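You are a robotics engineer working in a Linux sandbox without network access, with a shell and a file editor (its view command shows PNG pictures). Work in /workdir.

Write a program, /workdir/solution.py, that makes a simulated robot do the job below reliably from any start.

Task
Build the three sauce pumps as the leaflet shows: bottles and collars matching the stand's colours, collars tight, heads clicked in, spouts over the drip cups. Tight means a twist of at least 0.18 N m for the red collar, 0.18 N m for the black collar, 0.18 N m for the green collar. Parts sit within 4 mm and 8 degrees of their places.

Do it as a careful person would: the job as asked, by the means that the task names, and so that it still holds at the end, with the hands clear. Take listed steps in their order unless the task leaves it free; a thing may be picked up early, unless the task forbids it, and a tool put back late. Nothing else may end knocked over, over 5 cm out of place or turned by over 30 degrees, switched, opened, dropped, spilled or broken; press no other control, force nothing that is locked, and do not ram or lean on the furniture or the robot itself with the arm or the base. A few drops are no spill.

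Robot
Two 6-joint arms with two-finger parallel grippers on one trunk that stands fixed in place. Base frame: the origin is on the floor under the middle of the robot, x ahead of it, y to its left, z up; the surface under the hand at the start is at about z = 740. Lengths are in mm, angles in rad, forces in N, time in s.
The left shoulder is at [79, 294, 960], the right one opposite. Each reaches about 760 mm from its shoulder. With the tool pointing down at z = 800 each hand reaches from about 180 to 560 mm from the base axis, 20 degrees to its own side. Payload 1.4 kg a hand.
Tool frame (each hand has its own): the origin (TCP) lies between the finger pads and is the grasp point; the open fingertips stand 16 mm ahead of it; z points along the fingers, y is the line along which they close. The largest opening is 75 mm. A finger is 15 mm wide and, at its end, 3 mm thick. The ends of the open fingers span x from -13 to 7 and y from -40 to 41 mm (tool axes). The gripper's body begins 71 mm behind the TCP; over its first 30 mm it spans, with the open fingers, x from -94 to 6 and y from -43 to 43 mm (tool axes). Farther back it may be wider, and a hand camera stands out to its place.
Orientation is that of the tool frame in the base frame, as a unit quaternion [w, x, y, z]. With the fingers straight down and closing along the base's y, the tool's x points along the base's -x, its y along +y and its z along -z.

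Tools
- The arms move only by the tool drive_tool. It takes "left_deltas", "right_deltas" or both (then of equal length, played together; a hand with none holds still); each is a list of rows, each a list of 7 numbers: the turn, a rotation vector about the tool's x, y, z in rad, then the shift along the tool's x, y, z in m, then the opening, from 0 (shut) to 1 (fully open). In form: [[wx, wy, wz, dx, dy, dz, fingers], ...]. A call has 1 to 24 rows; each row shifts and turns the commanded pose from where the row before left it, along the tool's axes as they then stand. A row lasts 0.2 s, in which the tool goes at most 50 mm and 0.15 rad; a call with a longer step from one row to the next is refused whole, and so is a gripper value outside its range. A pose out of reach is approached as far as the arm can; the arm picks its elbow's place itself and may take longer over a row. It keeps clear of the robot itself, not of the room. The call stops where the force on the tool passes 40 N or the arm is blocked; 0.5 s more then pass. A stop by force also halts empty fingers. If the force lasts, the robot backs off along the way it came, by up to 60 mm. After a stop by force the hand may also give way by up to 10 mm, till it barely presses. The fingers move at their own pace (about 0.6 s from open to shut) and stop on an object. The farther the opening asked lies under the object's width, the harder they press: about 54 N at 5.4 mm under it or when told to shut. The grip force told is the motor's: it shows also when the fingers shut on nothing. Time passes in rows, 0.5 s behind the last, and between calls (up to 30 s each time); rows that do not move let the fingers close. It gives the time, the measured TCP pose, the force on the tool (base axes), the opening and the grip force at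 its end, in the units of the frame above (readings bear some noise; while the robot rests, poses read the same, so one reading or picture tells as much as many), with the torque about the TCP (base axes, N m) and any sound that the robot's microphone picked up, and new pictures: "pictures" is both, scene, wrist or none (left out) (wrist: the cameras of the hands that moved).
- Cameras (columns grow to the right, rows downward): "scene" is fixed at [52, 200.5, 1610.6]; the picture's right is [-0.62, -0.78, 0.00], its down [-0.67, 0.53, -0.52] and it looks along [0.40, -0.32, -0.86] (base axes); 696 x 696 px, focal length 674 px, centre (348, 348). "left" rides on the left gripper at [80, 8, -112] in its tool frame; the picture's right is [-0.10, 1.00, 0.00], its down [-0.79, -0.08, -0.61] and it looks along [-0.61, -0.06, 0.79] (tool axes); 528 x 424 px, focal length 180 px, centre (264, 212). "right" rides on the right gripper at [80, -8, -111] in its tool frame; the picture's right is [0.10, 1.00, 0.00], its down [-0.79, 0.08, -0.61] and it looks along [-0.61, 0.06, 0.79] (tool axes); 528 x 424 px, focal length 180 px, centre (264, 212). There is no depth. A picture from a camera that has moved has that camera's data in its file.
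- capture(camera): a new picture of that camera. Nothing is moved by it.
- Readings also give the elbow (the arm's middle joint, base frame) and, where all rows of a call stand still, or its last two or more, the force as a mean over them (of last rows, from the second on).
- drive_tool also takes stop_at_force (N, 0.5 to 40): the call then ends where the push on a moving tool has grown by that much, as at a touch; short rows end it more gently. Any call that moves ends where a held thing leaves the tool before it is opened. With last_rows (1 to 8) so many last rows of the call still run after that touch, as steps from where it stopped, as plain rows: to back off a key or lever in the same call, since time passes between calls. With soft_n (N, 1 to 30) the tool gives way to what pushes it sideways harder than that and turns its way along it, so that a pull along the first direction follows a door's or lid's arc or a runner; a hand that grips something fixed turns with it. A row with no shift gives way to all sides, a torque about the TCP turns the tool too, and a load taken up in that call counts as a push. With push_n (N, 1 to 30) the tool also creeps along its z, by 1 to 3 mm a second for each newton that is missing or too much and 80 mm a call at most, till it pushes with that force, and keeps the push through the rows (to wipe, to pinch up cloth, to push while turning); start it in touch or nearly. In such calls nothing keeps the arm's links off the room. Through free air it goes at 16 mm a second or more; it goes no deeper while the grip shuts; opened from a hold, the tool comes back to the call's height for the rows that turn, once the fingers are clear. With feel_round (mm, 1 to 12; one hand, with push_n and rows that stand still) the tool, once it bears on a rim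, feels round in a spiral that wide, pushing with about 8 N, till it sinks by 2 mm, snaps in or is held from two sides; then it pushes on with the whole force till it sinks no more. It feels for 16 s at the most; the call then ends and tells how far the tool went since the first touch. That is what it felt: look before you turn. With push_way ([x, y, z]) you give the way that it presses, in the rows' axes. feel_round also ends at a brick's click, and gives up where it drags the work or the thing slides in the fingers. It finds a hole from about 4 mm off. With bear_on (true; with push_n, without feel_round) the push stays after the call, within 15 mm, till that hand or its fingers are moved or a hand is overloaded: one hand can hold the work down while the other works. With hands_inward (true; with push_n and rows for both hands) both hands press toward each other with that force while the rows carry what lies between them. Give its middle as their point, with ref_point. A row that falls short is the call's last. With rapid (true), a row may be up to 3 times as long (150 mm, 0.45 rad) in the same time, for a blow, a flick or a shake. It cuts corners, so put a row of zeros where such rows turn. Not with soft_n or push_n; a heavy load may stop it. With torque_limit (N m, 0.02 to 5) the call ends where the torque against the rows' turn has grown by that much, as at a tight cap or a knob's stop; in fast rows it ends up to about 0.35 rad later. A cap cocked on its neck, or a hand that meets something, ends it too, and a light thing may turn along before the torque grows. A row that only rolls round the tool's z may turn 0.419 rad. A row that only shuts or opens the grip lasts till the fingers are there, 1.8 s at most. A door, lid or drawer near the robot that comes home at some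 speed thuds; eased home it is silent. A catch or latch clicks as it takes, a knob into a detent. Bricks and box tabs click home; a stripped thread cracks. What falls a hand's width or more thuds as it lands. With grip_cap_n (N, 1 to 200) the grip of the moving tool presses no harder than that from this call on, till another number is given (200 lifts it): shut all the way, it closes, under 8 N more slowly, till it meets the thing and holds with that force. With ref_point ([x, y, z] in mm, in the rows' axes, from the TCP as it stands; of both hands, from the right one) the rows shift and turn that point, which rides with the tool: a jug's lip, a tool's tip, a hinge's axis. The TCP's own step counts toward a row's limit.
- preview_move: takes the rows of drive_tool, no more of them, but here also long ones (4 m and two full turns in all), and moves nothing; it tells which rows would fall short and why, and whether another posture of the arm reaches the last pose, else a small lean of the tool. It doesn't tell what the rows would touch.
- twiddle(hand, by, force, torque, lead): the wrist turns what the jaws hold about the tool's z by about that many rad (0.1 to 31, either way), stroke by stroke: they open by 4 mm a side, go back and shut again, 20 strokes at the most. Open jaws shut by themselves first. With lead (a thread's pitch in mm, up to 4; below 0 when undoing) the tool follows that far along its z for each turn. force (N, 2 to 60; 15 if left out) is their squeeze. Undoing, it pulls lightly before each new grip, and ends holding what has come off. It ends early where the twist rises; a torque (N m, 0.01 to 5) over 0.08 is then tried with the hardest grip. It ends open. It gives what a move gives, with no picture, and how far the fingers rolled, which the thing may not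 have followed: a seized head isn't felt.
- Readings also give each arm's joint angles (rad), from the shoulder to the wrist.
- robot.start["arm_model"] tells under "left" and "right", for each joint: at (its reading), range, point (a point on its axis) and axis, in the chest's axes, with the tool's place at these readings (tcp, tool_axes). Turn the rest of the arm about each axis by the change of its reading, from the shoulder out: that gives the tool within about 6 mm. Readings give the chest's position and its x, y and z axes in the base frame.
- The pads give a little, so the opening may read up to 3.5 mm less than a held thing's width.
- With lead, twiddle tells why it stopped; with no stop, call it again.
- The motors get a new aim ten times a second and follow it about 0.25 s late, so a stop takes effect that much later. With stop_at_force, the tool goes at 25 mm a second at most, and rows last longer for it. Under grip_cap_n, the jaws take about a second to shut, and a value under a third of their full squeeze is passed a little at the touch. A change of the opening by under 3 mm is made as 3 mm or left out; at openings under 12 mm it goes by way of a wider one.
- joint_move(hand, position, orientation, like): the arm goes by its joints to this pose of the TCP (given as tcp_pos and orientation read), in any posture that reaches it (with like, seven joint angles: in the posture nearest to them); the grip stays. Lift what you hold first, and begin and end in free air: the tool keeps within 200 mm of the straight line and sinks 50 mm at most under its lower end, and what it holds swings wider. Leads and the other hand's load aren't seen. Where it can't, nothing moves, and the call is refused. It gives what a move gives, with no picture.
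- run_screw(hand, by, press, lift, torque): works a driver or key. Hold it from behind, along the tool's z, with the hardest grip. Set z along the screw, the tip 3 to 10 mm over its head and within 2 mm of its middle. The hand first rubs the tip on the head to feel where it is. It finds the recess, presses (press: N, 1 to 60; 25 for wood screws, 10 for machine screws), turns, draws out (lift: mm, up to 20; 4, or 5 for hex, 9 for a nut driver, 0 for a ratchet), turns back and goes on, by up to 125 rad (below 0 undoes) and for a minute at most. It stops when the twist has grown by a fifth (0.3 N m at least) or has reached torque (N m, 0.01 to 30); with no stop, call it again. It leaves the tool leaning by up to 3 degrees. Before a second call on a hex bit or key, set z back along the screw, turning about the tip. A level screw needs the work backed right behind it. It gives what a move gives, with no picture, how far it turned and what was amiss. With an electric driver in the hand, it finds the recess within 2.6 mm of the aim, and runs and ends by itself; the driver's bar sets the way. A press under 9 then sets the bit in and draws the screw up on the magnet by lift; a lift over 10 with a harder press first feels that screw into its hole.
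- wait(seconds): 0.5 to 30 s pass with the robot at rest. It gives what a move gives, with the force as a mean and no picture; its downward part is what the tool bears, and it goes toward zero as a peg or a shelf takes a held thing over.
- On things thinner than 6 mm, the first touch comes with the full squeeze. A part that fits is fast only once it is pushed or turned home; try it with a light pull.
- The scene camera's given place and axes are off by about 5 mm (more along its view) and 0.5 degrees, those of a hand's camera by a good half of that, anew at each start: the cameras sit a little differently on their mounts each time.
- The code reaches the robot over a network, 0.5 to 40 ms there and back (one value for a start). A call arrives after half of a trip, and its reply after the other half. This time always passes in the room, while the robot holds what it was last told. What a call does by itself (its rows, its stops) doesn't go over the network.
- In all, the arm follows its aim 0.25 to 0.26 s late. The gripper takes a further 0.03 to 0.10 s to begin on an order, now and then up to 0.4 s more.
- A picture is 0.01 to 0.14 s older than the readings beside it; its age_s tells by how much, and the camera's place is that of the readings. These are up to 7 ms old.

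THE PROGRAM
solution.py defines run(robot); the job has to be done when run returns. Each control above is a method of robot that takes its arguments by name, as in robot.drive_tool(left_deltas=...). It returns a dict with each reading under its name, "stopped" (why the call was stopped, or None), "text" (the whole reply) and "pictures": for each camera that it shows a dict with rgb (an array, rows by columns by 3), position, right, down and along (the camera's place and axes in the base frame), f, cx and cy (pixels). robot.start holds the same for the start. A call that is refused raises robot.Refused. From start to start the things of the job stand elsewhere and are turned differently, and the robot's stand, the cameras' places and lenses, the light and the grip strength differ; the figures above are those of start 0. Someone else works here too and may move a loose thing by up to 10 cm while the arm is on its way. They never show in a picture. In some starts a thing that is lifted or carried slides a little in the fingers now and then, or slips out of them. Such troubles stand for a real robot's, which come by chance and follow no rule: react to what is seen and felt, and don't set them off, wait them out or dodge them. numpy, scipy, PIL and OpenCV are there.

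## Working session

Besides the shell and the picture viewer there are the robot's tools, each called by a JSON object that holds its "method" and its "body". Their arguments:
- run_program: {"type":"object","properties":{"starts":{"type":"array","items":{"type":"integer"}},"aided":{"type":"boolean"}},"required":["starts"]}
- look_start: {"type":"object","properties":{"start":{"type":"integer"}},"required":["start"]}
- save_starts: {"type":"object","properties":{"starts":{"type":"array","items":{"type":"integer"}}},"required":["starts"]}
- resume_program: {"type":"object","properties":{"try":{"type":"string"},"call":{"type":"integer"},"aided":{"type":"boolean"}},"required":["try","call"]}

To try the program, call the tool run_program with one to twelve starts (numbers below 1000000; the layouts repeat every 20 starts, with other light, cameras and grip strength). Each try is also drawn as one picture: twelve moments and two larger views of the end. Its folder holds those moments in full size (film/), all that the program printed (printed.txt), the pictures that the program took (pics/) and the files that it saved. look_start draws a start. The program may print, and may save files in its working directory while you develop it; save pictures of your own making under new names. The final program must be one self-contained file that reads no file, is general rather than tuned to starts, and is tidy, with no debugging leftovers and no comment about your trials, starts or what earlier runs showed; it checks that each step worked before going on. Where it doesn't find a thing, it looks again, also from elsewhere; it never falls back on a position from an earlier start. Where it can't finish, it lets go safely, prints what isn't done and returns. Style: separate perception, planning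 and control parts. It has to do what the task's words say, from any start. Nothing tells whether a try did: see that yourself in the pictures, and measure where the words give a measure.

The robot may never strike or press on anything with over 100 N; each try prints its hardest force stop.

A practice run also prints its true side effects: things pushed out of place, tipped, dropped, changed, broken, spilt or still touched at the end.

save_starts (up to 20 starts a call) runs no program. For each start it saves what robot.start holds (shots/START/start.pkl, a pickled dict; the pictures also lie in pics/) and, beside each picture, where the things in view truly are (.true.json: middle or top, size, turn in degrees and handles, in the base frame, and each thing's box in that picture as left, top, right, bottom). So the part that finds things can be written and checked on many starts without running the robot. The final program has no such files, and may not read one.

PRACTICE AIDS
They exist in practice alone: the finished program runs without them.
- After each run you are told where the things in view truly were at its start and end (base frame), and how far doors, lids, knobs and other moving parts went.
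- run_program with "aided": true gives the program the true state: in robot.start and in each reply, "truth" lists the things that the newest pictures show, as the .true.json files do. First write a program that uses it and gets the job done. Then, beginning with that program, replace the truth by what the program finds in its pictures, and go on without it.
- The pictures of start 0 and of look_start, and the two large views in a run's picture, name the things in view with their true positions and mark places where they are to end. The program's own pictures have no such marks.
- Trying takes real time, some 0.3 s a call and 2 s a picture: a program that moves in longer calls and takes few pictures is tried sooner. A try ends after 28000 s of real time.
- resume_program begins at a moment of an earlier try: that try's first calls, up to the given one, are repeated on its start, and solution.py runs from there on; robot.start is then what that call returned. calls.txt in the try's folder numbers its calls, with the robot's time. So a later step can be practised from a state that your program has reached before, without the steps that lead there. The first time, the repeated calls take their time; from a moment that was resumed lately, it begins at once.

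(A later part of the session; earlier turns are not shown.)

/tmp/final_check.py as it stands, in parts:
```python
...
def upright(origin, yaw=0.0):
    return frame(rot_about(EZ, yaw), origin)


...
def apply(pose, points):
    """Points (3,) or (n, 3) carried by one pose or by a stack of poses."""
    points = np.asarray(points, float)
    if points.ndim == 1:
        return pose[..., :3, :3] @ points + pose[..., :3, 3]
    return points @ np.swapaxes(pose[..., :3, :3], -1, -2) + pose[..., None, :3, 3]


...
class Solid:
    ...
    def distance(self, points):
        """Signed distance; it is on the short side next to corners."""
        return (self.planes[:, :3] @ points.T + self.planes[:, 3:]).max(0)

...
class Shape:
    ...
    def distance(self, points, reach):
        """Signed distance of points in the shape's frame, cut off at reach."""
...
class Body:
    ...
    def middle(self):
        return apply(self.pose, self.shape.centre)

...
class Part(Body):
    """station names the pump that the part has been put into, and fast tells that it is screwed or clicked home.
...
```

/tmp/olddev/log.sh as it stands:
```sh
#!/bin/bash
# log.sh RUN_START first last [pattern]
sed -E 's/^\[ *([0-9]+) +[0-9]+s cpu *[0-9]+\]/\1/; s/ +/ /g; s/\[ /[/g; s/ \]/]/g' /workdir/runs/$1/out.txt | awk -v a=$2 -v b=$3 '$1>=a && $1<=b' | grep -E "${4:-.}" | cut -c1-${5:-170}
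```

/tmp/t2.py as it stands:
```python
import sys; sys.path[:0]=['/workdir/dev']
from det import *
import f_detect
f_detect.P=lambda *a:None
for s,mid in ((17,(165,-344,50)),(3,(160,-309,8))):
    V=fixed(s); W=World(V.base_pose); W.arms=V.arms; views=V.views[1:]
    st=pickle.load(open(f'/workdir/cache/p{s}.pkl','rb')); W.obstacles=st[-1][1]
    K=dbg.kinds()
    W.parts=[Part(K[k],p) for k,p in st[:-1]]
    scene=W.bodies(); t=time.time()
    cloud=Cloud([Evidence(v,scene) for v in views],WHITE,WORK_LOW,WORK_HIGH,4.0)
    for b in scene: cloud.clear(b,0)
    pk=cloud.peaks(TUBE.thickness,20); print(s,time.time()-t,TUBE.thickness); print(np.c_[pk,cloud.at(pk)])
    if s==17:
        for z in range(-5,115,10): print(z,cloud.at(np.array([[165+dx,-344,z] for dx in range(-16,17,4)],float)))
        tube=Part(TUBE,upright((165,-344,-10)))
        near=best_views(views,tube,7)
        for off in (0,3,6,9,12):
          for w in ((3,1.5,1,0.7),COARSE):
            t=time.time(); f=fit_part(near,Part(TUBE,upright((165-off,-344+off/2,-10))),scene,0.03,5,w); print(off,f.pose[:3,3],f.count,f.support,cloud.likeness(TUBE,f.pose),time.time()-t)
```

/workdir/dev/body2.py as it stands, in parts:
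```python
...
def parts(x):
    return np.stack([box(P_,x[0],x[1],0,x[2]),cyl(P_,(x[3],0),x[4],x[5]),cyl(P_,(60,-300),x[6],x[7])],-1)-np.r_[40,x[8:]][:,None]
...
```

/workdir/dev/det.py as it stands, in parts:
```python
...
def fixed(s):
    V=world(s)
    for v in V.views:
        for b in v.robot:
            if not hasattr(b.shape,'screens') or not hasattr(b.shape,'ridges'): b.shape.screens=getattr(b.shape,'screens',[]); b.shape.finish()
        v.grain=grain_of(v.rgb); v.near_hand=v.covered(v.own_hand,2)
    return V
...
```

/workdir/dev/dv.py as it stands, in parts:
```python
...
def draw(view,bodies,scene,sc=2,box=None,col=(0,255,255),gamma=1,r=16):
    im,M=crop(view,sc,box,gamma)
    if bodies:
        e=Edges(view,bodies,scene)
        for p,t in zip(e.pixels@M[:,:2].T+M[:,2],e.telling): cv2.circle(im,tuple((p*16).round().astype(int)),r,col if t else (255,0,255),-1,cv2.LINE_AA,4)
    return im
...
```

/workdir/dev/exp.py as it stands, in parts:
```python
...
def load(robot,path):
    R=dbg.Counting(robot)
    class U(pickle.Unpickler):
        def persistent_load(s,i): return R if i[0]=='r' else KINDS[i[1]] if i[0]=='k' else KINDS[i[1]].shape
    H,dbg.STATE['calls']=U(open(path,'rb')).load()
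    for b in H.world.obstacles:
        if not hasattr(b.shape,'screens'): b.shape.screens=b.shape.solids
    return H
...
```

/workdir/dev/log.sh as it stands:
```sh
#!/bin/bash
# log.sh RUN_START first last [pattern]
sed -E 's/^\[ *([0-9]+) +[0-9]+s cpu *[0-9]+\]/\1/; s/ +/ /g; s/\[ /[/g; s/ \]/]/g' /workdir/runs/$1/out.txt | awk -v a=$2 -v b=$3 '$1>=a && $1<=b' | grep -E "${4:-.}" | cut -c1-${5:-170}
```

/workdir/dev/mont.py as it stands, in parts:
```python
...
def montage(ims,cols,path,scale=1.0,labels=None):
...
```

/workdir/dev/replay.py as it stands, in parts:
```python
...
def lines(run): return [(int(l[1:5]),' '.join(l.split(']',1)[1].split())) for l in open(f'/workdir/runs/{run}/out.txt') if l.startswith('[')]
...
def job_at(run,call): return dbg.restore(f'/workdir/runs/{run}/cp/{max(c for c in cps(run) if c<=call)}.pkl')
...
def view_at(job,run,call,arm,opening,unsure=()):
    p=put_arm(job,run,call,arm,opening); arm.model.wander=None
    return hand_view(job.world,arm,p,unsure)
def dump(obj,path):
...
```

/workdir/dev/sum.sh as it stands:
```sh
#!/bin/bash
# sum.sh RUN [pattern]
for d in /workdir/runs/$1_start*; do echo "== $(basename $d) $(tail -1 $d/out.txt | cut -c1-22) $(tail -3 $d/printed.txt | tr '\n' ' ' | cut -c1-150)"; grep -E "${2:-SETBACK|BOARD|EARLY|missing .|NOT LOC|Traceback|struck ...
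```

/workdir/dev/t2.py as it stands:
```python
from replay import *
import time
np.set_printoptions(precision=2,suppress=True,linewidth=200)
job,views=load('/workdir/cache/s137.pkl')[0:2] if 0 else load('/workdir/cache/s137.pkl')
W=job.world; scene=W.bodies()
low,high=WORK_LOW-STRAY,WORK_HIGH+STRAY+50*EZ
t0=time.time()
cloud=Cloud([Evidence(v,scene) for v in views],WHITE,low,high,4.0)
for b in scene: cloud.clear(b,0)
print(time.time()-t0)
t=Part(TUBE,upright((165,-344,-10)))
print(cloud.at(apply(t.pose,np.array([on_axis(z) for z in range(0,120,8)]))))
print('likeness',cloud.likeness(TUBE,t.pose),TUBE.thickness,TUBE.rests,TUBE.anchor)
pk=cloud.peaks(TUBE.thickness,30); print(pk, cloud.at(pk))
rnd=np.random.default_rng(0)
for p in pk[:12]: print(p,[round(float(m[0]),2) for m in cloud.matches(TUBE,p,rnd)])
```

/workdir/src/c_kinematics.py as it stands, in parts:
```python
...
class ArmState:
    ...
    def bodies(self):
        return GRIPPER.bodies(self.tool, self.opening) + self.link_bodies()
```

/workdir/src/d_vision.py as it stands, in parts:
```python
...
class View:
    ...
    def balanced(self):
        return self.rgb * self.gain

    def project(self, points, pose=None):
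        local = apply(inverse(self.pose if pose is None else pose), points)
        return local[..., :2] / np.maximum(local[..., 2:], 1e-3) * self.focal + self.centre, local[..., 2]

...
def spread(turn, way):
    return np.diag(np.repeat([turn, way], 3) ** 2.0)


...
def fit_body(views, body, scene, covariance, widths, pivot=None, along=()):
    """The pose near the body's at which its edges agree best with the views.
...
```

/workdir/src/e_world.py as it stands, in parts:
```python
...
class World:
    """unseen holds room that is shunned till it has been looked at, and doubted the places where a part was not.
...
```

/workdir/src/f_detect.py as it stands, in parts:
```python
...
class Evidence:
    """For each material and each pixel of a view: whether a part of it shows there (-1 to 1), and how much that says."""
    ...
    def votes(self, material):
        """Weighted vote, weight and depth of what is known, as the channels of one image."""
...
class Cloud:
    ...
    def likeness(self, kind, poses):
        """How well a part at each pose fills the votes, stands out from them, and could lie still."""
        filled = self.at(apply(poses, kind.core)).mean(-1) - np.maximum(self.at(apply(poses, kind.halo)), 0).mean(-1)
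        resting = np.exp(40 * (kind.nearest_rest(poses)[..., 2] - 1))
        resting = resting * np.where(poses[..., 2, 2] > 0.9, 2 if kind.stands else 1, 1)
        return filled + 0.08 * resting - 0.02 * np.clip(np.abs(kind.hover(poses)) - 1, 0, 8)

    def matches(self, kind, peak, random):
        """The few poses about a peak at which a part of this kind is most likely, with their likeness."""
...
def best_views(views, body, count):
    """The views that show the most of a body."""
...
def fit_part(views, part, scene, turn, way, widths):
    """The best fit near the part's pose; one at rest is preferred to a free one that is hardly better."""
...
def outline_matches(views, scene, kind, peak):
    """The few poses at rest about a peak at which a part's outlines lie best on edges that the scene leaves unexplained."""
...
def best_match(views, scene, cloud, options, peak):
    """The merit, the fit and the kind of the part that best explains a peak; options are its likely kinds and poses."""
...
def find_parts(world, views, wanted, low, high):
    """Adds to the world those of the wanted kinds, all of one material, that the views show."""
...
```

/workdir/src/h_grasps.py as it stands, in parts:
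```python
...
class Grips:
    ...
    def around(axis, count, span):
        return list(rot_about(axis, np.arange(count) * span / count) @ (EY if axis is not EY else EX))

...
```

```bash
cd /workdir/dev && cat >> t2.py <<'E'
print('----')
p=pk[3]; opts=[m[1:] for m in sorted(cloud.matches(TUBE,p,rnd),key=lambda m:-m[0])]
merit,fit,kind=best_match(views,scene,cloud,opts,p); print(merit,fit.support,fit.count,Part(kind,fit.pose).middle,fit.pose[2,2])
near=best_views(views,Part(*opts[0]),7); print([v.call for v in near])
for k,pose in outline_matches(near,scene,TUBE,p):
    f=fit_part(near,Part(k,pose),scene,0.2,4,(3,1.5,1,.7)); print(pose[:3,3],pose[2,2],'->',f.pose[:3,3],f.pose[2,2],f.support,f.count,cloud.likeness(k,f.pose))
f=fit_part(near,t,scene,0.2,4,(3,1.5,1,.7)); print('true',f.pose[:3,3],f.pose[2,2],f.support,f.count,cloud.likeness(TUBE,f.pose))
for v in near:
    f=fit_body([v],t,scene,spread(1e-4,1e-2),(1,.7)); print(v.call,f.count,f.support)
E
python t2.py | sed -n '/----/,$p'; grep -n "class Edges" -A125 ../src/d_vision.py
```

```text
----
0.9189311356637 0.5131845079625239 380 [ 164.73 -344.02   50.72] 0.999996236172746
[401, 419, 397, 399, 395, 414, 421]
[ 167. -345.  -10.] 1.0 -> [ 164.65 -344.16   -9.01] 0.999996236172746 0.5131845079625239 380 -0.10743788026134783
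[ 224.67 -413.7    -6.18] 0.12891523025462093 -> [ 221.17 -415.02   -6.3 ] 0.12810067548144186 0.19639559984232835 266 -0.5427856825636169
[ 137.47 -259.37    3.82] 0.12891523025462093 -> [ 156.37 -256.4     1.72] 0.06434052661551423 0.22702130000454968 226 -0.5247442497324843
true [ 154.81 -337.45   -7.41] 0.995011561966601 0.4431961812986665 354 -0.25009376212751583
401 84 0.5079407557837463
419 65 0.562448800762394
397 53 0.5294619932130133
399 56 0.41872258935235157
395 55 0.34913181403421417
414 51 0.3317159763219858
421 14 0.5930971448349022
143:class Edges:
144-    """The edge samples of some bodies that a view should show, with the materials on either side of them."""
145-
146-    def __init__(self, view, bodies, scene):
147-        points, directions, exists = map(np.concatenate, zip(*[edge_points(b, view.eye) for b in bodies]))
148-        pixels, depth = view.project(points)
149-        index = np.flatnonzero(exists & view.inside(pixels, depth))
150-        index = index[~view.near_hand[tuple(np.round(pixels[index, ::-1]).astype(int).T)]]
151-        cells = np.floor(np.c_[pixels[index] / 2.5, points[index] / 12]) @ (1, 1e3, 1e6, 1e8, 1e10)
152-        index = index[np.unique(cells, return_index=True)[1]]
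153-        points, pixels, depth = points[index], pixels[index], depth[index]
154-        tangents = unit(view.project(points + 0.5 * directions[index])[0] - pixels)
155-        normals = tangents[:, ::-1] * (-1, 1)
156-        aside = normals * np.maximum(0.8, 0.6 * view.focal / depth)[:, None]
157-        hit, material, _ = first_hits(list(scene) + view.robot, view.eye,
158-                                      view.rays(np.vstack([pixels, pixels + aside, pixels - aside])),
159-                                      np.repeat([0.5, 0, 0], len(pixels)))
160-        sides = material.reshape(3, -1)[1:].T
161-        seen = (hit[:len(pixels)] > depth - 1) & (sides != UNKNOWN).all(1)
162-        self.view, self.index, self.sides = view, index[seen], sides[seen]
163-        self.points, self.pixels, self.normals = points[seen], pixels[seen], normals[seen]
164-        self.telling = self.sides[:, 0] != self.sides[:, 1]
165-
166-    def __len__(self):
167-        return len(self.points)
168-
169-    def search(self, reach):
170-        """Offsets along each normal at which the picture has an edge of the right kind, and its strength there."""
171-        steps = np.arange(-reach - 1, reach + 1.01, 0.5)
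172-        if not len(self):
173-            return np.zeros((2, 0, len(steps) - 4))
174-        lines = self.pixels[:, None] + steps[:, None] * self.normals[:, None]
175-        tangents = (self.normals[:, ::-1] * (1, -1))[:, None]
176-        profile = self.view.colours(np.vstack([lines - tangents, lines, lines + tangents]))
177-        profile = profile.reshape(3, len(self), len(steps), -1).mean(0)
178-        rise = np.einsum("ntc,nc->nt", profile[:, 2:] - profile[:, :-2], EDGE_CHANGE[tuple(self.sides.T)])
179-        rise = np.maximum(rise, -rise * EDGE_OPPOSITE[tuple(self.sides.T)][:, None])
180-        before, here, after = rise[:, :-2], rise[:, 1:-1], rise[:, 2:]
181-        peak = (here > before) & (here >= after) & (here > 0)
182-        offsets = steps[2:-2] + 0.25 * peak * (before - after) / np.minimum(before - 2 * here + after, -1e-6)
183-        return offsets, here * peak * np.where(self.telling, 1, 0.5)[:, None]
184-
185-    def jacobian(self, pivot):
186-        """How far each sample goes along its normal for a small turn about the pivot and a shift of its body."""
187-        local = apply(inverse(self.view.pose), self.points)
188-        slope = np.c_[self.normals, -np.sum(self.normals * local[:, :2], -1) / local[:, 2]]
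189-        slope = slope * self.view.focal / local[:, 2:] @ self.view.pose[:3, :3].T
190-        return np.c_[np.cross(self.points - pivot, slope), slope]
191-
192-
193-def match(offsets, strengths, expected, width):
194-    """For each sample: the way to the best edge near where it is expected, and how well that agrees (0 to 1)."""
195-    agreement = strengths ** 2 / (strengths ** 2 + 25) * np.exp(-0.5 * ((offsets - expected[:, None]) / width) ** 2)
196-    best = (np.arange(len(offsets)), (agreement * np.sqrt(strengths)).argmax(1))
197-    return offsets[best] - expected, agreement[best]
198-
199-
200-@dataclass
201-class Fit:
202-    pose: np.ndarray
203-    information: np.ndarray
204-    count: int = 0
205-    support: float = 0.0
206-
207-    @property
208-    def usable(self):
209-        return self.support > 0.2 and self.count > 8
210-
211-    @property
212-    def good(self):
213-        return self.support > 0.25 and self.count > 15
214-
215-    @property
216-    def merit(self):
217-        """Unlike the support, this gains nothing from edges being hidden."""
218-        return self.count * (self.support - 0.3)
219-
220-
221-def fit_pose(pose, pivot_in_pose, covariance, measure, widths):
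222-    """Moves a pose from its guess till edges agree. measure(pose, pivot) gives pairs of Edges and their Jacobian."""
223-    guess, prior = pose, np.linalg.inv(covariance)
224-    fit = Fit(pose, np.zeros((6, 6)))
225-    for width in widths:
226-        pivot = apply(pose, pivot_in_pose)
227-        pairs = [(edges, jacobian) for edges, jacobian in measure(pose, pivot) if len(edges)]
228-        if not pairs:
229-            break
230-        offsets, strengths = map(np.concatenate, zip(*[edges.search(np.ceil(2.5 * width)) for edges, _ in pairs]))
231-        jacobian, telling = np.vstack([j for _, j in pairs]), np.concatenate([edges.telling for edges, _ in pairs])
232-        drift, step = pose_step(guess @ shift(pivot_in_pose), pose @ shift(pivot_in_pose)), np.zeros(6)
233-        for _ in range(6):
234-            miss, agreement = match(offsets, strengths, jacobian @ step, width)
235-            weights = agreement * (telling | (width < 2.5)) / width ** 2
236-            information = jacobian.T @ (jacobian * weights[:, None])
237-            step = step + np.linalg.solve(information + prior, jacobian.T @ (weights * miss) - prior @ (drift + step))
238-        pose = step_pose(pose, step, pivot)
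239-        fit = Fit(pose, information, int(telling.sum()), agreement[telling].sum() / max(telling.sum(), 1))
240-    return fit
241-
242-
243-def spread(turn, way):
244-    return np.diag(np.repeat([turn, way], 3) ** 2.0)
245-
246-
247-def fit_camera(view, landmarks, scene, covariance, widths, pivot=np.zeros(3)):
248-    """Corrects a view's pose by the edges of things whose places are known."""
249-    def measure(pose, about):
250-        view.pose = pose
251-        edges = Edges(view, landmarks, scene)
252-        return [(edges, -edges.jacobian(about))]
253-
254-    fit = fit_pose(view.pose, pivot, covariance, measure, widths)
255-    view.pose = fit.pose
256-    return fit
257-
258-
259-def fit_body(views, body, scene, covariance, widths, pivot=None, along=()):
260-    """The pose near the body's at which its edges agree best with the views.
261-
262-    scene holds the other bodies, and along those that move as one with it.
263-    """
264-    def measure(pose, about):
265-        trials = [Body(b.shape, pose @ inverse(body.pose) @ b.pose) for b in (body, *along)]
266-        found = [Edges(view, trials, list(scene) + trials) for view in views]
267-        return [(edges, edges.jacobian(about)) for edges in found]
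268-
```

```bash
cd /workdir/dev && cat > null.py <<'E'
from det import *
import f_detect
f_detect.P=lambda *a:None
K={str(k):k for k in KIT}
def null(s):
    V=fixed(s); W=World(V.base_pose); W.arms=V.arms; views=V.views[1:]
    L=pickle.load(open(f'/workdir/cache/p{s}.pkl','rb')); W.obstacles=L[-1][1]; parts=[Part(K[n],p) for n,p in L[:-1]]
    out=[]
    for wanted in ([TUBE,HEAD],[SPRING],[CUP],[COLLARS['black']],[COLLARS['red']]):
        W.parts=list(parts); W.rejected=[]; t0=time.time()
        find_parts(W,views,wanted*1,WORK_LOW-STRAY,WORK_HIGH+STRAY+50*EZ)
        c=sorted(W.parts[len(parts):]+W.rejected,key=lambda p:-p.debug[0])[:3]
        for p in c:
            if p.debug[0]>0.75: out.append(f'{s:2d} {str(p.kind):12s} {"ACC" if p in W.parts else "rej"} {p.middle.round(0)} m {p.debug[0]:.2f} sup {p.debug[1]:.2f} n {p.debug[2]} t {time.time()-t0:.0f}')
    return '\n'.join(out)
if __name__=='__main__':
    from multiprocessing import Pool
    with Pool(2) as PP:
        for o in PP.imap(null,[int(a) for a in sys.argv[1:]] or range(20)): o and print(o,flush=True)
E
time python null.py 2>&1 | tail -70; cd ..; for r in 044 045 046; do dev/sum.sh $r "found" 200; done | awk '{ if ($0 ~ /^==/) run=$2; else { n=split($0,a,/\[ */); split(a[3],b," "); if (b[1]+0<14 && b[1]+0>0) print run,$0 } }' | cut -c1-190
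```

```text
 8 spring       rej [217. 205.  -5.] m 1.03 sup 0.43 n 93 t 4
 8 spring       rej [ 307. -209.   -3.] m 1.02 sup 0.25 n 57 t 4
 8 spring       rej [-221.  510.   33.] m 0.85 sup 0.30 n 83 t 4
 8 red collar   ACC [-86. 509.  10.] m 1.54 sup 0.53 n 57 t 3
 9 head         ACC [ 309. -169.    5.] m 0.96 sup 0.36 n 40 t 22
 9 head         rej [-26.  15.  17.] m 0.87 sup 0.28 n 476 t 22
 9 tube         rej [-39. -38.  20.] m 0.83 sup 0.31 n 589 t 22
 9 spring       rej [ 301. -206.   -3.] m 0.91 sup 0.23 n 59 t 4
10 head         rej [277. 174.   0.] m 0.91 sup 0.37 n 124 t 29
10 head         rej [-9. -8. 18.] m 0.78 sup 0.28 n 410 t 29
10 spring       ACC [271. 188.  -3.] m 1.15 sup 0.36 n 90 t 3
10 spring       rej [ 276. -233.   -3.] m 0.90 sup 0.16 n 101 t 3
10 spring       rej [ 278. -229.   -3.] m 0.81 sup 0.21 n 98 t 3
10 black collar rej [-290. -195.   86.] m 0.88 sup 0.24 n 235 t 11
10 black collar rej [-294.   95.  165.] m 0.79 sup 0.14 n 155 t 11
11 head         rej [ 351. -192.    0.] m 0.93 sup 0.41 n 53 t 34
11 head         rej [-40. -27.  18.] m 0.84 sup 0.32 n 494 t 34
11 spring       ACC [ 310. -211.    3.] m 1.07 sup 0.34 n 58 t 3
11 black collar rej [-289.  178.   10.] m 1.07 sup 0.27 n 101 t 8
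11 black collar rej [-286.  -13.   36.] m 0.85 sup 0.39 n 91 t 8
11 black collar rej [-286.  426.   59.] m 0.81 sup 0.39 n 46 t 8
12 tube         ACC [318. 168.  49.] m 0.99 sup 0.45 n 22 t 14
12 head         ACC [282. 183.  -0.] m 0.97 sup 0.33 n 86 t 14
12 head         rej [291. 202.  10.] m 0.89 sup 0.34 n 87 t 14
12 spring       ACC [280. 213.  -3.] m 1.14 sup 0.38 n 61 t 3
12 black collar ACC [100.  63.  26.] m 1.14 sup 0.45 n 171 t 4
13 head         rej [280. 223.  -0.] m 0.85 sup 0.33 n 145 t 36
13 head         rej [-32.  41.  17.] m 0.81 sup 0.30 n 442 t 36
13 head         rej [-26.  19.  17.] m 0.78 sup 0.28 n 487 t 36
13 spring       rej [-216. -521.   -3.] m 0.88 sup 0.23 n 120 t 5
13 spring       rej [-212. -171.   -3.] m 0.84 sup 0.20 n 152 t 5
13 spring       rej [-288. -109.   -3.] m 0.78 sup 0.14 n 155 t 5
13 black collar rej [-273.  507.  137.] m 0.84 sup 0.28 n 38 t 9
13 black collar rej [-289.  355.   11.] m 0.83 sup 0.47 n 70 t 9
13 black collar rej [-273.  508.  136.] m 0.78 sup 0.25 n 38 t 9
14 head         rej [-230.  482.  148.] m 0.80 sup 0.37 n 65 t 11
14 spring       ACC [251. 113.  -3.] m 1.09 sup 0.39 n 97 t 3
14 spring       rej [-211.  -58.   -3.] m 0.99 sup 0.22 n 180 t 3
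14 spring       rej [-217.  473.   -3.] m 0.89 sup 0.24 n 70 t 3
14 black collar ACC [ 261. -296.   11.] m 1.02 sup 0.47 n 69 t 4
14 red collar   rej [123. 441.   9.] m 0.82 sup 0.71 n 74 t 3
15 head         ACC [-29. -21.  18.] m 0.97 sup 0.32 n 487 t 17
15 spring       ACC [-214.  490.   -3.] m 1.10 sup 0.35 n 81 t 3
16 head         ACC [ 310. -297.   15.] m 0.96 sup 0.44 n 35 t 27
16 head         rej [287.  74.  -0.] m 0.85 sup 0.22 n 173 t 27
16 head         rej [-32.  40.  17.] m 0.83 sup 0.32 n 423 t 27
16 spring       rej [-79. 506.  80.] m 1.03 sup 0.44 n 54 t 4
16 spring       rej [-78. 510.  77.] m 1.02 sup 0.41 n 55 t 4
16 spring       rej [217.  91.  -3.] m 0.94 sup 0.15 n 105 t 4
17 head         rej [-17.  24.  30.] m 0.83 sup 0.23 n 421 t 27
17 head         rej [289. 194.   6.] m 0.77 sup 0.23 n 132 t 27
17 spring       rej [-250.  408.  141.] m 1.04 sup 0.34 n 67 t 4
17 spring       rej [-250.  409.  141.] m 1.01 sup 0.31 n 63 t 4
17 spring       rej [-250.  337.  171.] m 0.93 sup 0.32 n 42 t 4
18 head         rej [-38.  38.  18.] m 0.87 sup 0.35 n 459 t 34
18 head         rej [ 309. -168.   -1.] m 0.78 sup 0.22 n 92 t 34
18 head         rej [-18. -13.  17.] m 0.76 sup 0.26 n 482 t 34
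18 spring       rej [-212.  437.   -3.] m 0.82 sup 0.20 n 112 t 4
18 spring       rej [-211.  469.   -3.] m 0.76 sup 0.16 n 111 t 4
18 black collar ACC [ 313. -141.   11.] m 1.06 sup 0.38 n 29 t 4
18 black collar rej [ 313. -140.   11.] m 0.91 sup 0.32 n 31 t 4
19 tube         rej [-38.  24.  19.] m 0.97 sup 0.28 n 535 t 34
19 tube         rej [-34.  45.  19.] m 0.86 sup 0.26 n 530 t 34
19 spring       rej [-78. 509.  81.] m 1.02 sup 0.38 n 92 t 4
19 spring       rej [-77. 519.  87.] m 1.00 sup 0.35 n 112 t 4
19 spring       rej [-213.  364.   -4.] m 0.89 sup 0.29 n 120 t 4
19 black collar ACC [ 311. -247.   13.] m 1.27 sup 0.51 n 49 t 3
19 red collar   ACC [-86. 502.  10.] m 1.20 sup 0.53 n 146 t 5
19 red collar   rej [128. 436.  -2.] m 1.15 sup 0.29 n 122 t 5
19 red collar   rej [129. 436.   7.] m 0.90 sup 0.36 n 111 t 5
044_start60 64 found head [-113.04 -209.1 9.78] up 0.0 [13.92 4.21] | true-est [ 0.04 -28.9 0.22] tilt 90 (est 90) yaw -178.0 age 0
044_start67 62 found tube [ 108.89 -159.84 65.61] up 0.99 [13.01 5.73] | true-est [ 0.11 -0.16 -0.61] tilt 6 (est 6) yaw 98.0 age 0
044_start67 574 found black collar [-291.17 88.41 10.28] up -0.0 [10.89 3.1 ] | true-est [145.17 -62.41 -2.28] tilt 0 (est 90) yaw -112.0 age 17
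044_start69 59 found head [ -44.08 -391.4 -0.43] up -0.0 [11.04 4.13] | true-est [-54.92 132.4 10.43] tilt 90 (est 90) yaw 64.0 age 0
044_start76 60 found head [ -53.16 -171.88 33.04] up -0.0 [11.86 3.58] | true-est [-15.84 -28.12 -10.04] tilt 2 (est 90) yaw -90.0 age 0
044_start77 53 found tube [ 164.79 -343.8 50.2 ] up 1.0 [12.89 6.61] | true-est [ 0.21 -0.2 -0.2 ] tilt 0 (est 0) yaw 32.0 age 0
044_start78 60 found head [ 151.03 -129.18 11.58] up 0.0 [12.01 4.51] | true-est [ -92.03 -151.82 -1.58] tilt 90 (est 90) yaw -173.0 age 0
044_start78 60 found tube [ 146.68 -112.74 11.21] up -0.0 [10.55 6.89] | true-est [-0.68 -0.26 -1.21] tilt 90 (est 90) yaw 135.0 age 0
044_start78 116 found head [ 277.93 -189.83 11.78] up 0.73 [12.83 5.62] | true-est [-218.93 -91.17 -1.78] tilt 90 (est 43) yaw -173.0 age 0
045_start84 60 found green bottle [232.69 281.27 17.54] up 0.0 [13.04 4.82] | true-est [ 0.31 0.73 -0.54] tilt 90 (est 90) yaw 5.0 age 0
045_start86 58 found spring [ 190.92 -278.32 7.87] up 1.0 [12.93 3.46] | true-est [0.08 0.32 0.13] tilt 0 (est 0) yaw 24.0 age 0
045_start86 88 found green bottle [232.61 295.1 17.59] up 0.0 [13.35 4.7 ] | true-est [ 0.39 -0.1 -0.59] tilt 90 (est 90) yaw 179.0 age 0
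045_start88 56 found tube [175.52 -6.9 1.86] up 0.13 [13.93 6.15] | true-est [-1.52 -0.1 0.14] tilt 82 (est 83) yaw -25.0 age 0
045_start88 56 found spring [ 61.93 -409.24 7.92] up 1.0 [13.71 3.49] | true-est [-0.93 0.24 0.08] tilt 0 (est 0) yaw 138.0 age 0
045_start88 56 found spring [223.22 205.71 -3.21] up 0.0 [13.21 4.52] | true-est [ -45.22 -279.71 6.21] tilt 70 (est 90) yaw 139.0 age 0
045_start88 86 found tube [172.89 -6.13 5.15] up 0.13 [10.54 4.71] | true-est [ 1.11 -0.87 -3.15] tilt 82 (est 83) yaw -25.0 age 0
045_start88 86 found spring [175.77 -71.57 6.28] up 0.0 [12.75 3.79] | true-est [ 2.23 -2.43 -3.28] tilt 70 (est 90) yaw 139.0 age 0
045_start88 138 found spring [177.01 -73.74 -2.63] up -0.07 [12.85 4.63] | true-est [ 0.99 -0.26 -0.37] tilt 90 (est 94) yaw 91.0 age 0
045_start88 951 found spring [ 193.67 -372.2 7.89] up 1.0 [11.25 3.24] | true-est [-132.67 -36.8 0.11] tilt 0 (est 0) yaw 138.0 age 4
045_start93 80 found tube [ 136.75 -358.95 11.09] up 0.01 [12.09 4.43] | true-est [ 3.25 -0.05 -1.09] tilt 90 (est 89) yaw 97.0 age 0
046_start123 59 found tube [ 160.27 -308.6 8.69] up 0.21 [13.53 5.8 ] | true-est [-0.27 -0.4 -0.69] tilt 78 (est 78) yaw -147.0 age 0
046_start123 59 found tube [ 186.69 -100.08 1.68] up 0.13 [11.91 5.96] | true-est [-0.69 0.08 -0.68] tilt 83 (est 83) yaw -167.0 age 0
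046_start123 80 found tube [ 186.89 -100.71 1.34] up 0.13 [12.31 5.78] | true-est [-0.89 0.71 -0.34] tilt 83 (est 83) yaw -167.0 age 0
046_start123 235 found tube [233.47 -67.05 1.37] up 0.13 [11.59 5.69] | true-est [-50.47 -24.95 -0.37] tilt 83 (est 83) yaw -166.0 age 0
046_start128 89 found tube [174.72 -6.9 1.67] up 0.13 [13.52 5.72] | true-est [-0.72 -0.1 0.33] tilt 82 (est 82) yaw -25.0 age 0
046_start129 70 found tube [167.33 -57.54 5.64] up 0.01 [13.78 5.87] | true-est [-0.33 -0.46 -0.64] tilt 89 (est 90) yaw 167.0 age 0
046_start129 674 found black bottle [ 27.06 314.49 52.6 ] up 1.0 [13.04 6.93] | true-est [ 0.94 -0.49 -0.6 ] tilt 0 (est 2) yaw -26.0 age 0
046_start131 58 found black collar [147.08 52. 8.4 ] up -1.0 [12.5 5.96] | true-est [-0.08 -0. -0.4 ] tilt 0 (est 180) yaw 116.0 age 0
046_start136 57 found spring [212.86 87.81 -3.07] up 0.0 [11.97 3.51] | true-est [ -57.86 -159.81 21.07] tilt 0 (est 90) yaw -104.0 age 0
046_start137 70 found spring [ 155.56 -262.08 17.9 ] up -1.0 [12.77 3.37] | true-est [0.44 0.08 0.1 ] tilt 0 (est 180) yaw -120.0 age 0
046_start137 368 found tube [-202.62 457.71 1.91] up 0.13 [11.35 3.84] | true-est [ 144.62 -131.71 9.09] tilt 83 (est 83) yaw 68.0 age 58
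046_start137 564 found tube [296.56 199.98 50.06] up -1.0 [10.03 4.38] | true-est [-240.56 -119.98 27.94] tilt 0 (est 180) yaw 90.0 age 0
046_start137 656 found head [ 151.68 -379.43 -0.01] up -0.0 [13.67 5.19] | true-est [-349.68 240.43 10.01] tilt 90 (est 90) yaw 130.0 age 0
046_start137 656 found tube [ 286.64 -289.94 50.23] up 1.0 [12.18 5.43] | true-est [-121.64 -54.06 -0.23] tilt 0 (est 0) yaw 32.0 age 0
046_start138 61 found red collar [ 98.59 419.74 10.18] up 0.0 [13.99 4.33] | true-est [-243.59 -76.74 -2.18] tilt 0 (est 90) yaw 96.0 age 4
046_start138 90 found head [ -37.05 -413.67 -0.23] up 0.0 [13.83 5.54] | true-est [-0.95 -0.33 0.23] tilt 90 (est 90) yaw -147.0 age 31
real	7m41.816s
user	14m41.255s
sys	0m12.221s
```

```bash
cd /workdir && dev/log.sh 046_start129 0 720 "found|SURVEY|FAINT|SEARCHED|SETBACK|struck|TASK" 170 | head -70; cat > dev/t3.py <<'E'
from replay import *
import sys
run='046_start129'
job=job_at(run,80); W=job.world
views=[]
for c,l in lines(run):
    if c<=70 and l.startswith('look'):
        arm=W.arms[0 if l.split()[1]=='l' else 1]
        try: v=view_at(job,run,c,arm,25.)
        except Exception as e: print(c,e); continue
        v.call=c; views.append(v)
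dump((job,views),'/workdir/cache/s129.pkl')
t=Part(BOTTLES['black'],upright((28,314,0),-26*DEG))
ims=[]
for v in best_views(views,t,4):
    ims.append(draw(v,[t],W.bodies(),sc=2,box=around(v,t.middle,100),gamma=1,r=14))
for v in best_views(views,t,4):
    e=Evidence(v,FIXTURE); x0,y0,x1,y1=around(v,t.middle,100); im=np.repeat(((e.votes(BLACK)[...,:1]+1)*127).astype(np.uint8),3,2)
    ims.append(cv2.resize(np.pad(im,((200,200),(200,200),(0,0)))[y0+200:y1+200,x0+200:x1+200],None,fx=2,fy=2))
    px=v.project(t.middle)[0].astype(int); print(v.call,e.warm[px[1],px[0]],e.yellow[px[1],px[0]],e.light[px[1],px[0]],v.balanced()[px[1],px[0]],v.rgb[px[1],px[0]])
montage(ims,4)
E
cd dev; python t3.py; grep -n "def balanced" -A22 ../src/d_vision.py
```

```text
70 found green bottle [113.89 343.45 51.85] up 1.0 [15.07 5.17] | true-est [0.11 -1.45 0.15] tilt 0 (est 2) yaw 13.0 age 0
70 found red bottle [-130.92 306.82 50.65] up 1.0 [18.15 5.97] | true-est [-0.08 1.18 1.35] tilt 0 (est 1) yaw -170.0 age 0
70 found black bottle [28.15 316.62 52.13] up 1.0 [14.6 5.07] | true-est [-0.15 -2.62 -0.13] tilt 0 (est 0) yaw -26.0 age 0
70 found drip cup [79.02 191.88 10.09] up 1.0 [22.58 7.29] | true-est [-0.02 0.12 -0.09] tilt 0 (est 0) yaw -113.0 age 0
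70 found drip cup [-116.86 36.98 9.59] up 1.0 [21.31 7.02] | true-est [-0.14 0.02 0.41] tilt 0 (est 0) yaw -131.0 age 0
70 found drip cup [140.42 87.13 9.51] up 1.0 [22.57 7.94] | true-est [0.58 -0.13 0.49] tilt 0 (est 0) yaw -76.0 age 0
70 found red collar [5.92 209.89 8.15] up 1.0 [24.13 8.2] | true-est [0.08 0.11 -0.15] tilt 0 (est 0) yaw -152.0 age 0
70 found black collar [-128.12 225.72 7.98] up 1.0 [19.83 6.49] | true-est [0.12 1.28 0.02] tilt 0 (est 0) yaw -36.0 age 0
70 found green collar [-150.88 132.08 7.64] up 1.0 [22.26 7.74] | true-est [-0.12 -0.08 0.36] tilt 0 (est 0) yaw 119.0 age 0
70 found head [-127.76 -80.22 9.12] up -0.01 [24.14 8.09] | true-est [-0.24 0.22 -0.12] tilt 90 (est 90) yaw -177.0 age 0
70 found head [-99.69 -259.32 9.7] up 0.0 [22.76 7.63] | true-est [0.69 0.32 0.3] tilt 90 (est 90) yaw 64.0 age 0
70 found tube [73.43 -170.79 15.28] up 0.04 [21.14 7.08] | true-est [-0.43 0.79 -0.28] tilt 87 (est 88) yaw 15.0 age 0
70 found head [-20.55 -407.4 -0.05] up -0.0 [17.12 6.69] | true-est [-0.45 -0.6 0.05] tilt 90 (est 90) yaw -123.0 age 4
70 found tube [160.09 -285. 7.09] up -0.0 [14.89 5.68] | true-est [0.91 -0. -2.09] tilt 89 (est 90) yaw 45.0 age 0
70 found tube [167.33 -57.54 5.64] up 0.01 [13.78 5.87] | true-est [-0.33 -0.46 -0.64] tilt 89 (est 90) yaw 167.0 age 0
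70 found spring [-150.35 -289.92 17.85] up 1.0 [22.11 6.41] | true-est [-0.65 -0.08 0.15] tilt 0 (est 0) yaw 172.0 age 8
70 found spring [52.86 -384.71 8.12] up 1.0 [19.61 5.18] | true-est [0.14 -0.29 -0.12] tilt 0 (est 0) yaw -55.0 age 0
70 found spring [54.04 -268.85 17.93] up 1.0 [22.68 6.98] | true-est [-0.04 -0.15 0.07] tilt 0 (est 0) yaw -141.0 age 0
70 SURVEY leaflet [193.55 0.17 -9.79] missing
70 FAINT green bottle black bottle tube tube
109 found green bottle [113.43 341.79 51.82] up 1.0 [16.05 5.51] | true-est [0.57 0.21 0.18] tilt 0 (est 0) yaw 13.0 age 0
109 found tube [160.46 -284.88 6.02] up 0.02 [16.19 5.73] | true-est [0.54 -0.12 -1.02] tilt 89 (est 89) yaw 45.0 age 0
109 found tube [167.26 -57.4 5.41] up 0.02 [15. 6.] | true-est [-0.26 -0.6 -0.41] tilt 89 (est 89) yaw 167.0 age 0
109 SURVEY missing black bottle
109 TASK drip cup green place
134 TASK drip cup black place
150 SETBACK the drip cup is not where it was [78.35 196.11 9.38]
180 SEARCHED [78.35 196.11 9.38] missing black bottle drip cup
180 TASK drip cup black place
218 SETBACK the drip cup does not sit right [-14.11 1.71 20.58]
231 SEARCHED [-14.11 1.71 20.58] missing black bottle drip cup
231 TASK drip cup red place
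273 SETBACK the drip cup is not where it was [-131.88 36.22 10.85]
301 found drip cup [-131.47 25.42 14.48] up 1.0 [20.97 9.27] | true-est [0.47 3.58 -4.48] tilt 0 (est 0) yaw 65.0 age 0
301 SEARCHED [-131.88 36.22 10.85] missing black bottle drip cup
301 TASK drip cup red place
368 SETBACK the drip cup does not sit right [-9.18 85.33 20.42]
397 found drip cup [80.15 189.31 17.99] up 0.53 [17.19 6.86] | true-est [-1.15 2.69 -7.99] tilt 0 (est 58) yaw -113.0 age 0
397 SEARCHED [-9.18 85.33 20.42] missing black bottle
397 TASK drip cup black place
456 TASK drip cup red place
460 SETBACK the drip cup is not where it was [79.78 191.02 15.79]
477 found drip cup [78.98 192.03 9.99] up 1.0 [22. 7.3] | true-est [0.02 -0.03 0.01] tilt 0 (est 0) yaw -113.0 age 0
477 SEARCHED [79.78 191.02 15.79] missing black bottle
477 TASK drip cup red place
509 TASK bottle green place
610 SETBACK the green bottle does not go in None
611 TASK bottle green place
642 TASK bottle black place
674 found black bottle [27.06 314.49 52.6] up 1.0 [13.04 6.93] | true-est [0.94 -0.49 -0.6] tilt 0 (est 2) yaw -26.0 age 0
674 SEARCHED None missing
82:    def balanced(self):
83-        return self.rgb * self.gain
84-
85-    def project(self, points, pose=None):
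86-        local = apply(inverse(self.pose if pose is None else pose), points)
87-        return local[..., :2] / np.maximum(local[..., 2:], 1e-3) * self.focal + self.centre, local[..., 2]
88-
89-    def rays(self, pixels):
90-        return np.c_[(pixels - self.centre) / self.focal, np.ones(len(pixels))] @ self.pose[:3, :3].T
91-
92-    def inside(self, pixels, depth, border=3):
93-        return (depth > 15) & ((pixels > border) & (pixels < self.size - 1 - border)).all(-1)
94-
95-    def colours(self, pixels):
96-        """Brightness, red against green, yellow against blue and grain at a table of places."""
97-        low = np.clip(pixels.min((0, 1)).astype(int) - 3, 0, self.size - 2)
98-        high = np.clip(pixels.max((0, 1)).astype(int) + 5, low + 2, self.size)
99-        window = slice(low[1], high[1]), slice(low[0], high[0])
100-        patch = np.dstack([cv2.transform(self.rgb[window].astype(np.float32), OPPONENTS * self.gain), self.grain[window]])
101-        return sample(cv2.GaussianBlur(patch, (0, 0), 0.6), pixels - low, cv2.INTER_CUBIC)
102-
103-    def covered(self, bodies, grow=0):
104-        """Mask of the pixels in which these bodies stand."""Traceback (most recent call last):
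  File "/workdir/dev/t3.py", line 4, in <module>
    job=job_at(run,80); W=job.world
  File "/workdir/dev/replay.py", line 12, in job_at
    def job_at(run,call): return dbg.restore(f'/workdir/runs/{run}/cp/{max(c for c in cps(run) if c<=call)}.pkl')
                                                                       ~~~^^^^^^^^^^^^^^^^^^^^^^^^^^^^^^^^
ValueError: max() iterable argument is empty
```

View /workdir/pics/m.png

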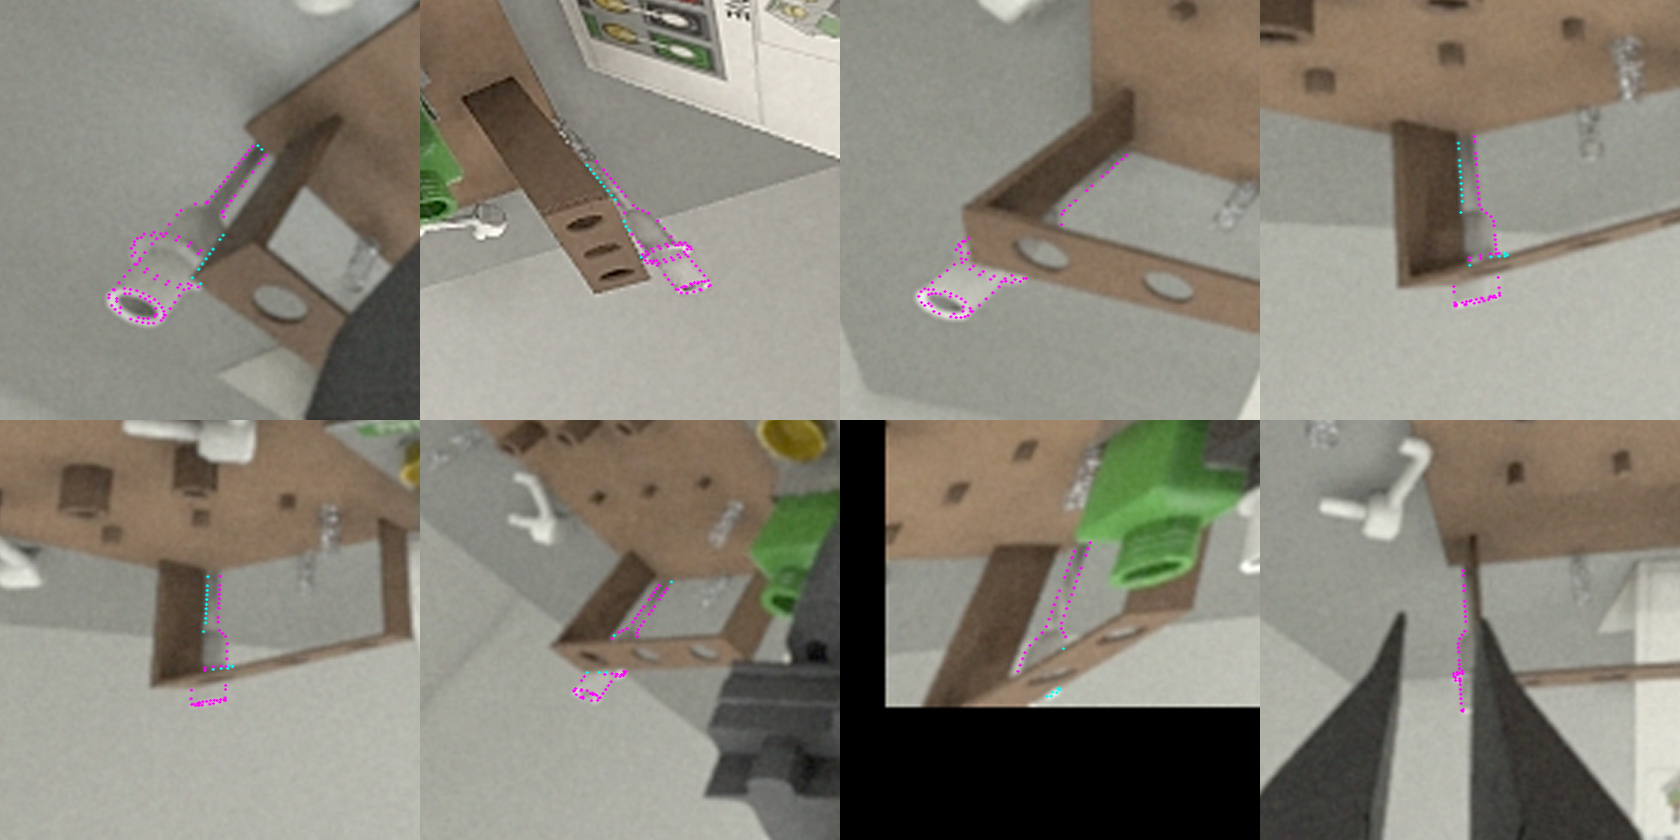

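```bash
cd /workdir/dev && sed -i 's/job_at(run,80)/job_at(run,109)/; s/c<=70 and/c<=109 and/' t3.py && python - <<'E'
s=open('t3.py').read()
s=s.replace("ims=[]\n","ims=[]\nfor o in W.obstacles: print(o.shape.solids[0].material,apply(o.pose,o.shape.corners).min(0),apply(o.pose,o.shape.corners).max(0),o.distance(apply(t.pose,t.kind.core),50).min())\n")
open('t3.py','w').write(s)
E
python t3.py; cd ..; dev/log.sh 046_start129 135 152 "" 170;  dev/log.sh 046_start129 255 275 "" 170
```

```text
8 [ 193.39 -209.83   -4.86] [344.7  210.21 255.09] 50.0
9 [-97. 251. -15.] [121. 661. 159.] -18.752149527610797
140 NOT LOCATED l 631 0.07 [0. 0. 0. 0. 0. 0.]
143 NOT LOCATED l 686 0.05 [0. 0. 0. 0. 0. 0.]
143 refit drip cup [-1.96 0.45 -0. 0.67 3.31 -5.85] 51 0.72
143 truth | true-est [-0.68 -3.19 5.77] tilt 0 (est 2) yaw -113.0 age 0
143 room 6.0 1.7
143 PLAN take drip cup [79.68 195.19 4.23] 1.1 l(77,192,23 w45 tilt18) l(-15,2,36 w45 tilt20)
147 NOT LOCATED l 188 0.15 [0. 0. 0. 0. 0. 0.]
150 NOT LOCATED l 178 0.12 [0. 0. 0. 0. 0. 0.]
150 refit drip cup [1.79 -0.27 0.01 -1.33 0.92 5.14] 116 0.41
150 SETBACK the drip cup is not where it was [78.35 196.11 9.38]
258 look r 271 0.76 [0.01 -0.04 -0.02 -0.2 0.05 -0.88]
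258 refit drip cup [0. 0.01 0.02 -0.23 -0.95 -0.24] 67 0.8
258 PLAN take drip cup [-131.04 28.83 9.76] 0.0 l(-132,29,22 w45 tilt0) l(-10,81,29 w45 tilt0)
263 NOT LOCATED l 516 0.03 [0. 0. 0. 0. 0. 0.]
266 NOT LOCATED l 483 0.04 [0. 0. 0. 0. 0. 0.]
266 refit drip cup [-0. -0.08 0.01 -0.39 7.39 0.6] 63 0.52
266 truth | true-est [0.42 -7.23 -0.37] tilt 0 (est 0) yaw 65.0 age 0
266 room 5.76 6.0
266 PLAN take drip cup [-131.42 36.23 10.37] 0.0 l(-131,37,22 w45 tilt0) l(-10,81,29 w45 tilt0)
270 NOT LOCATED l 203 0.1 [0. 0. 0. 0. 0. 0.]
273 NOT LOCATED l 229 0.09 [0. 0. 0. 0. 0. 0.]
273 refit drip cup [-0.02 0.03 0.01 -0.46 -0. 0.49] 88 0.47
273 SETBACK the drip cup is not where it was [-131.88 36.22 10.85]Traceback (most recent call last):
  File "/workdir/dev/t3.py", line 20, in <module>
    ims.append(cv2.resize(np.pad(im,((200,200),(200,200),(0,0)))[y0+200:y1+200,x0+200:x1+200],None,fx=2,fy=2))
                          ~~~~~~~~~~~~~~~~~~~~~~~~~~~~~~~~~~~~~~^^^^^^^^^^^^^^^^^^^^^^^^^^^^^
TypeError: slice indices must be integers or None or have an __index__ method
```

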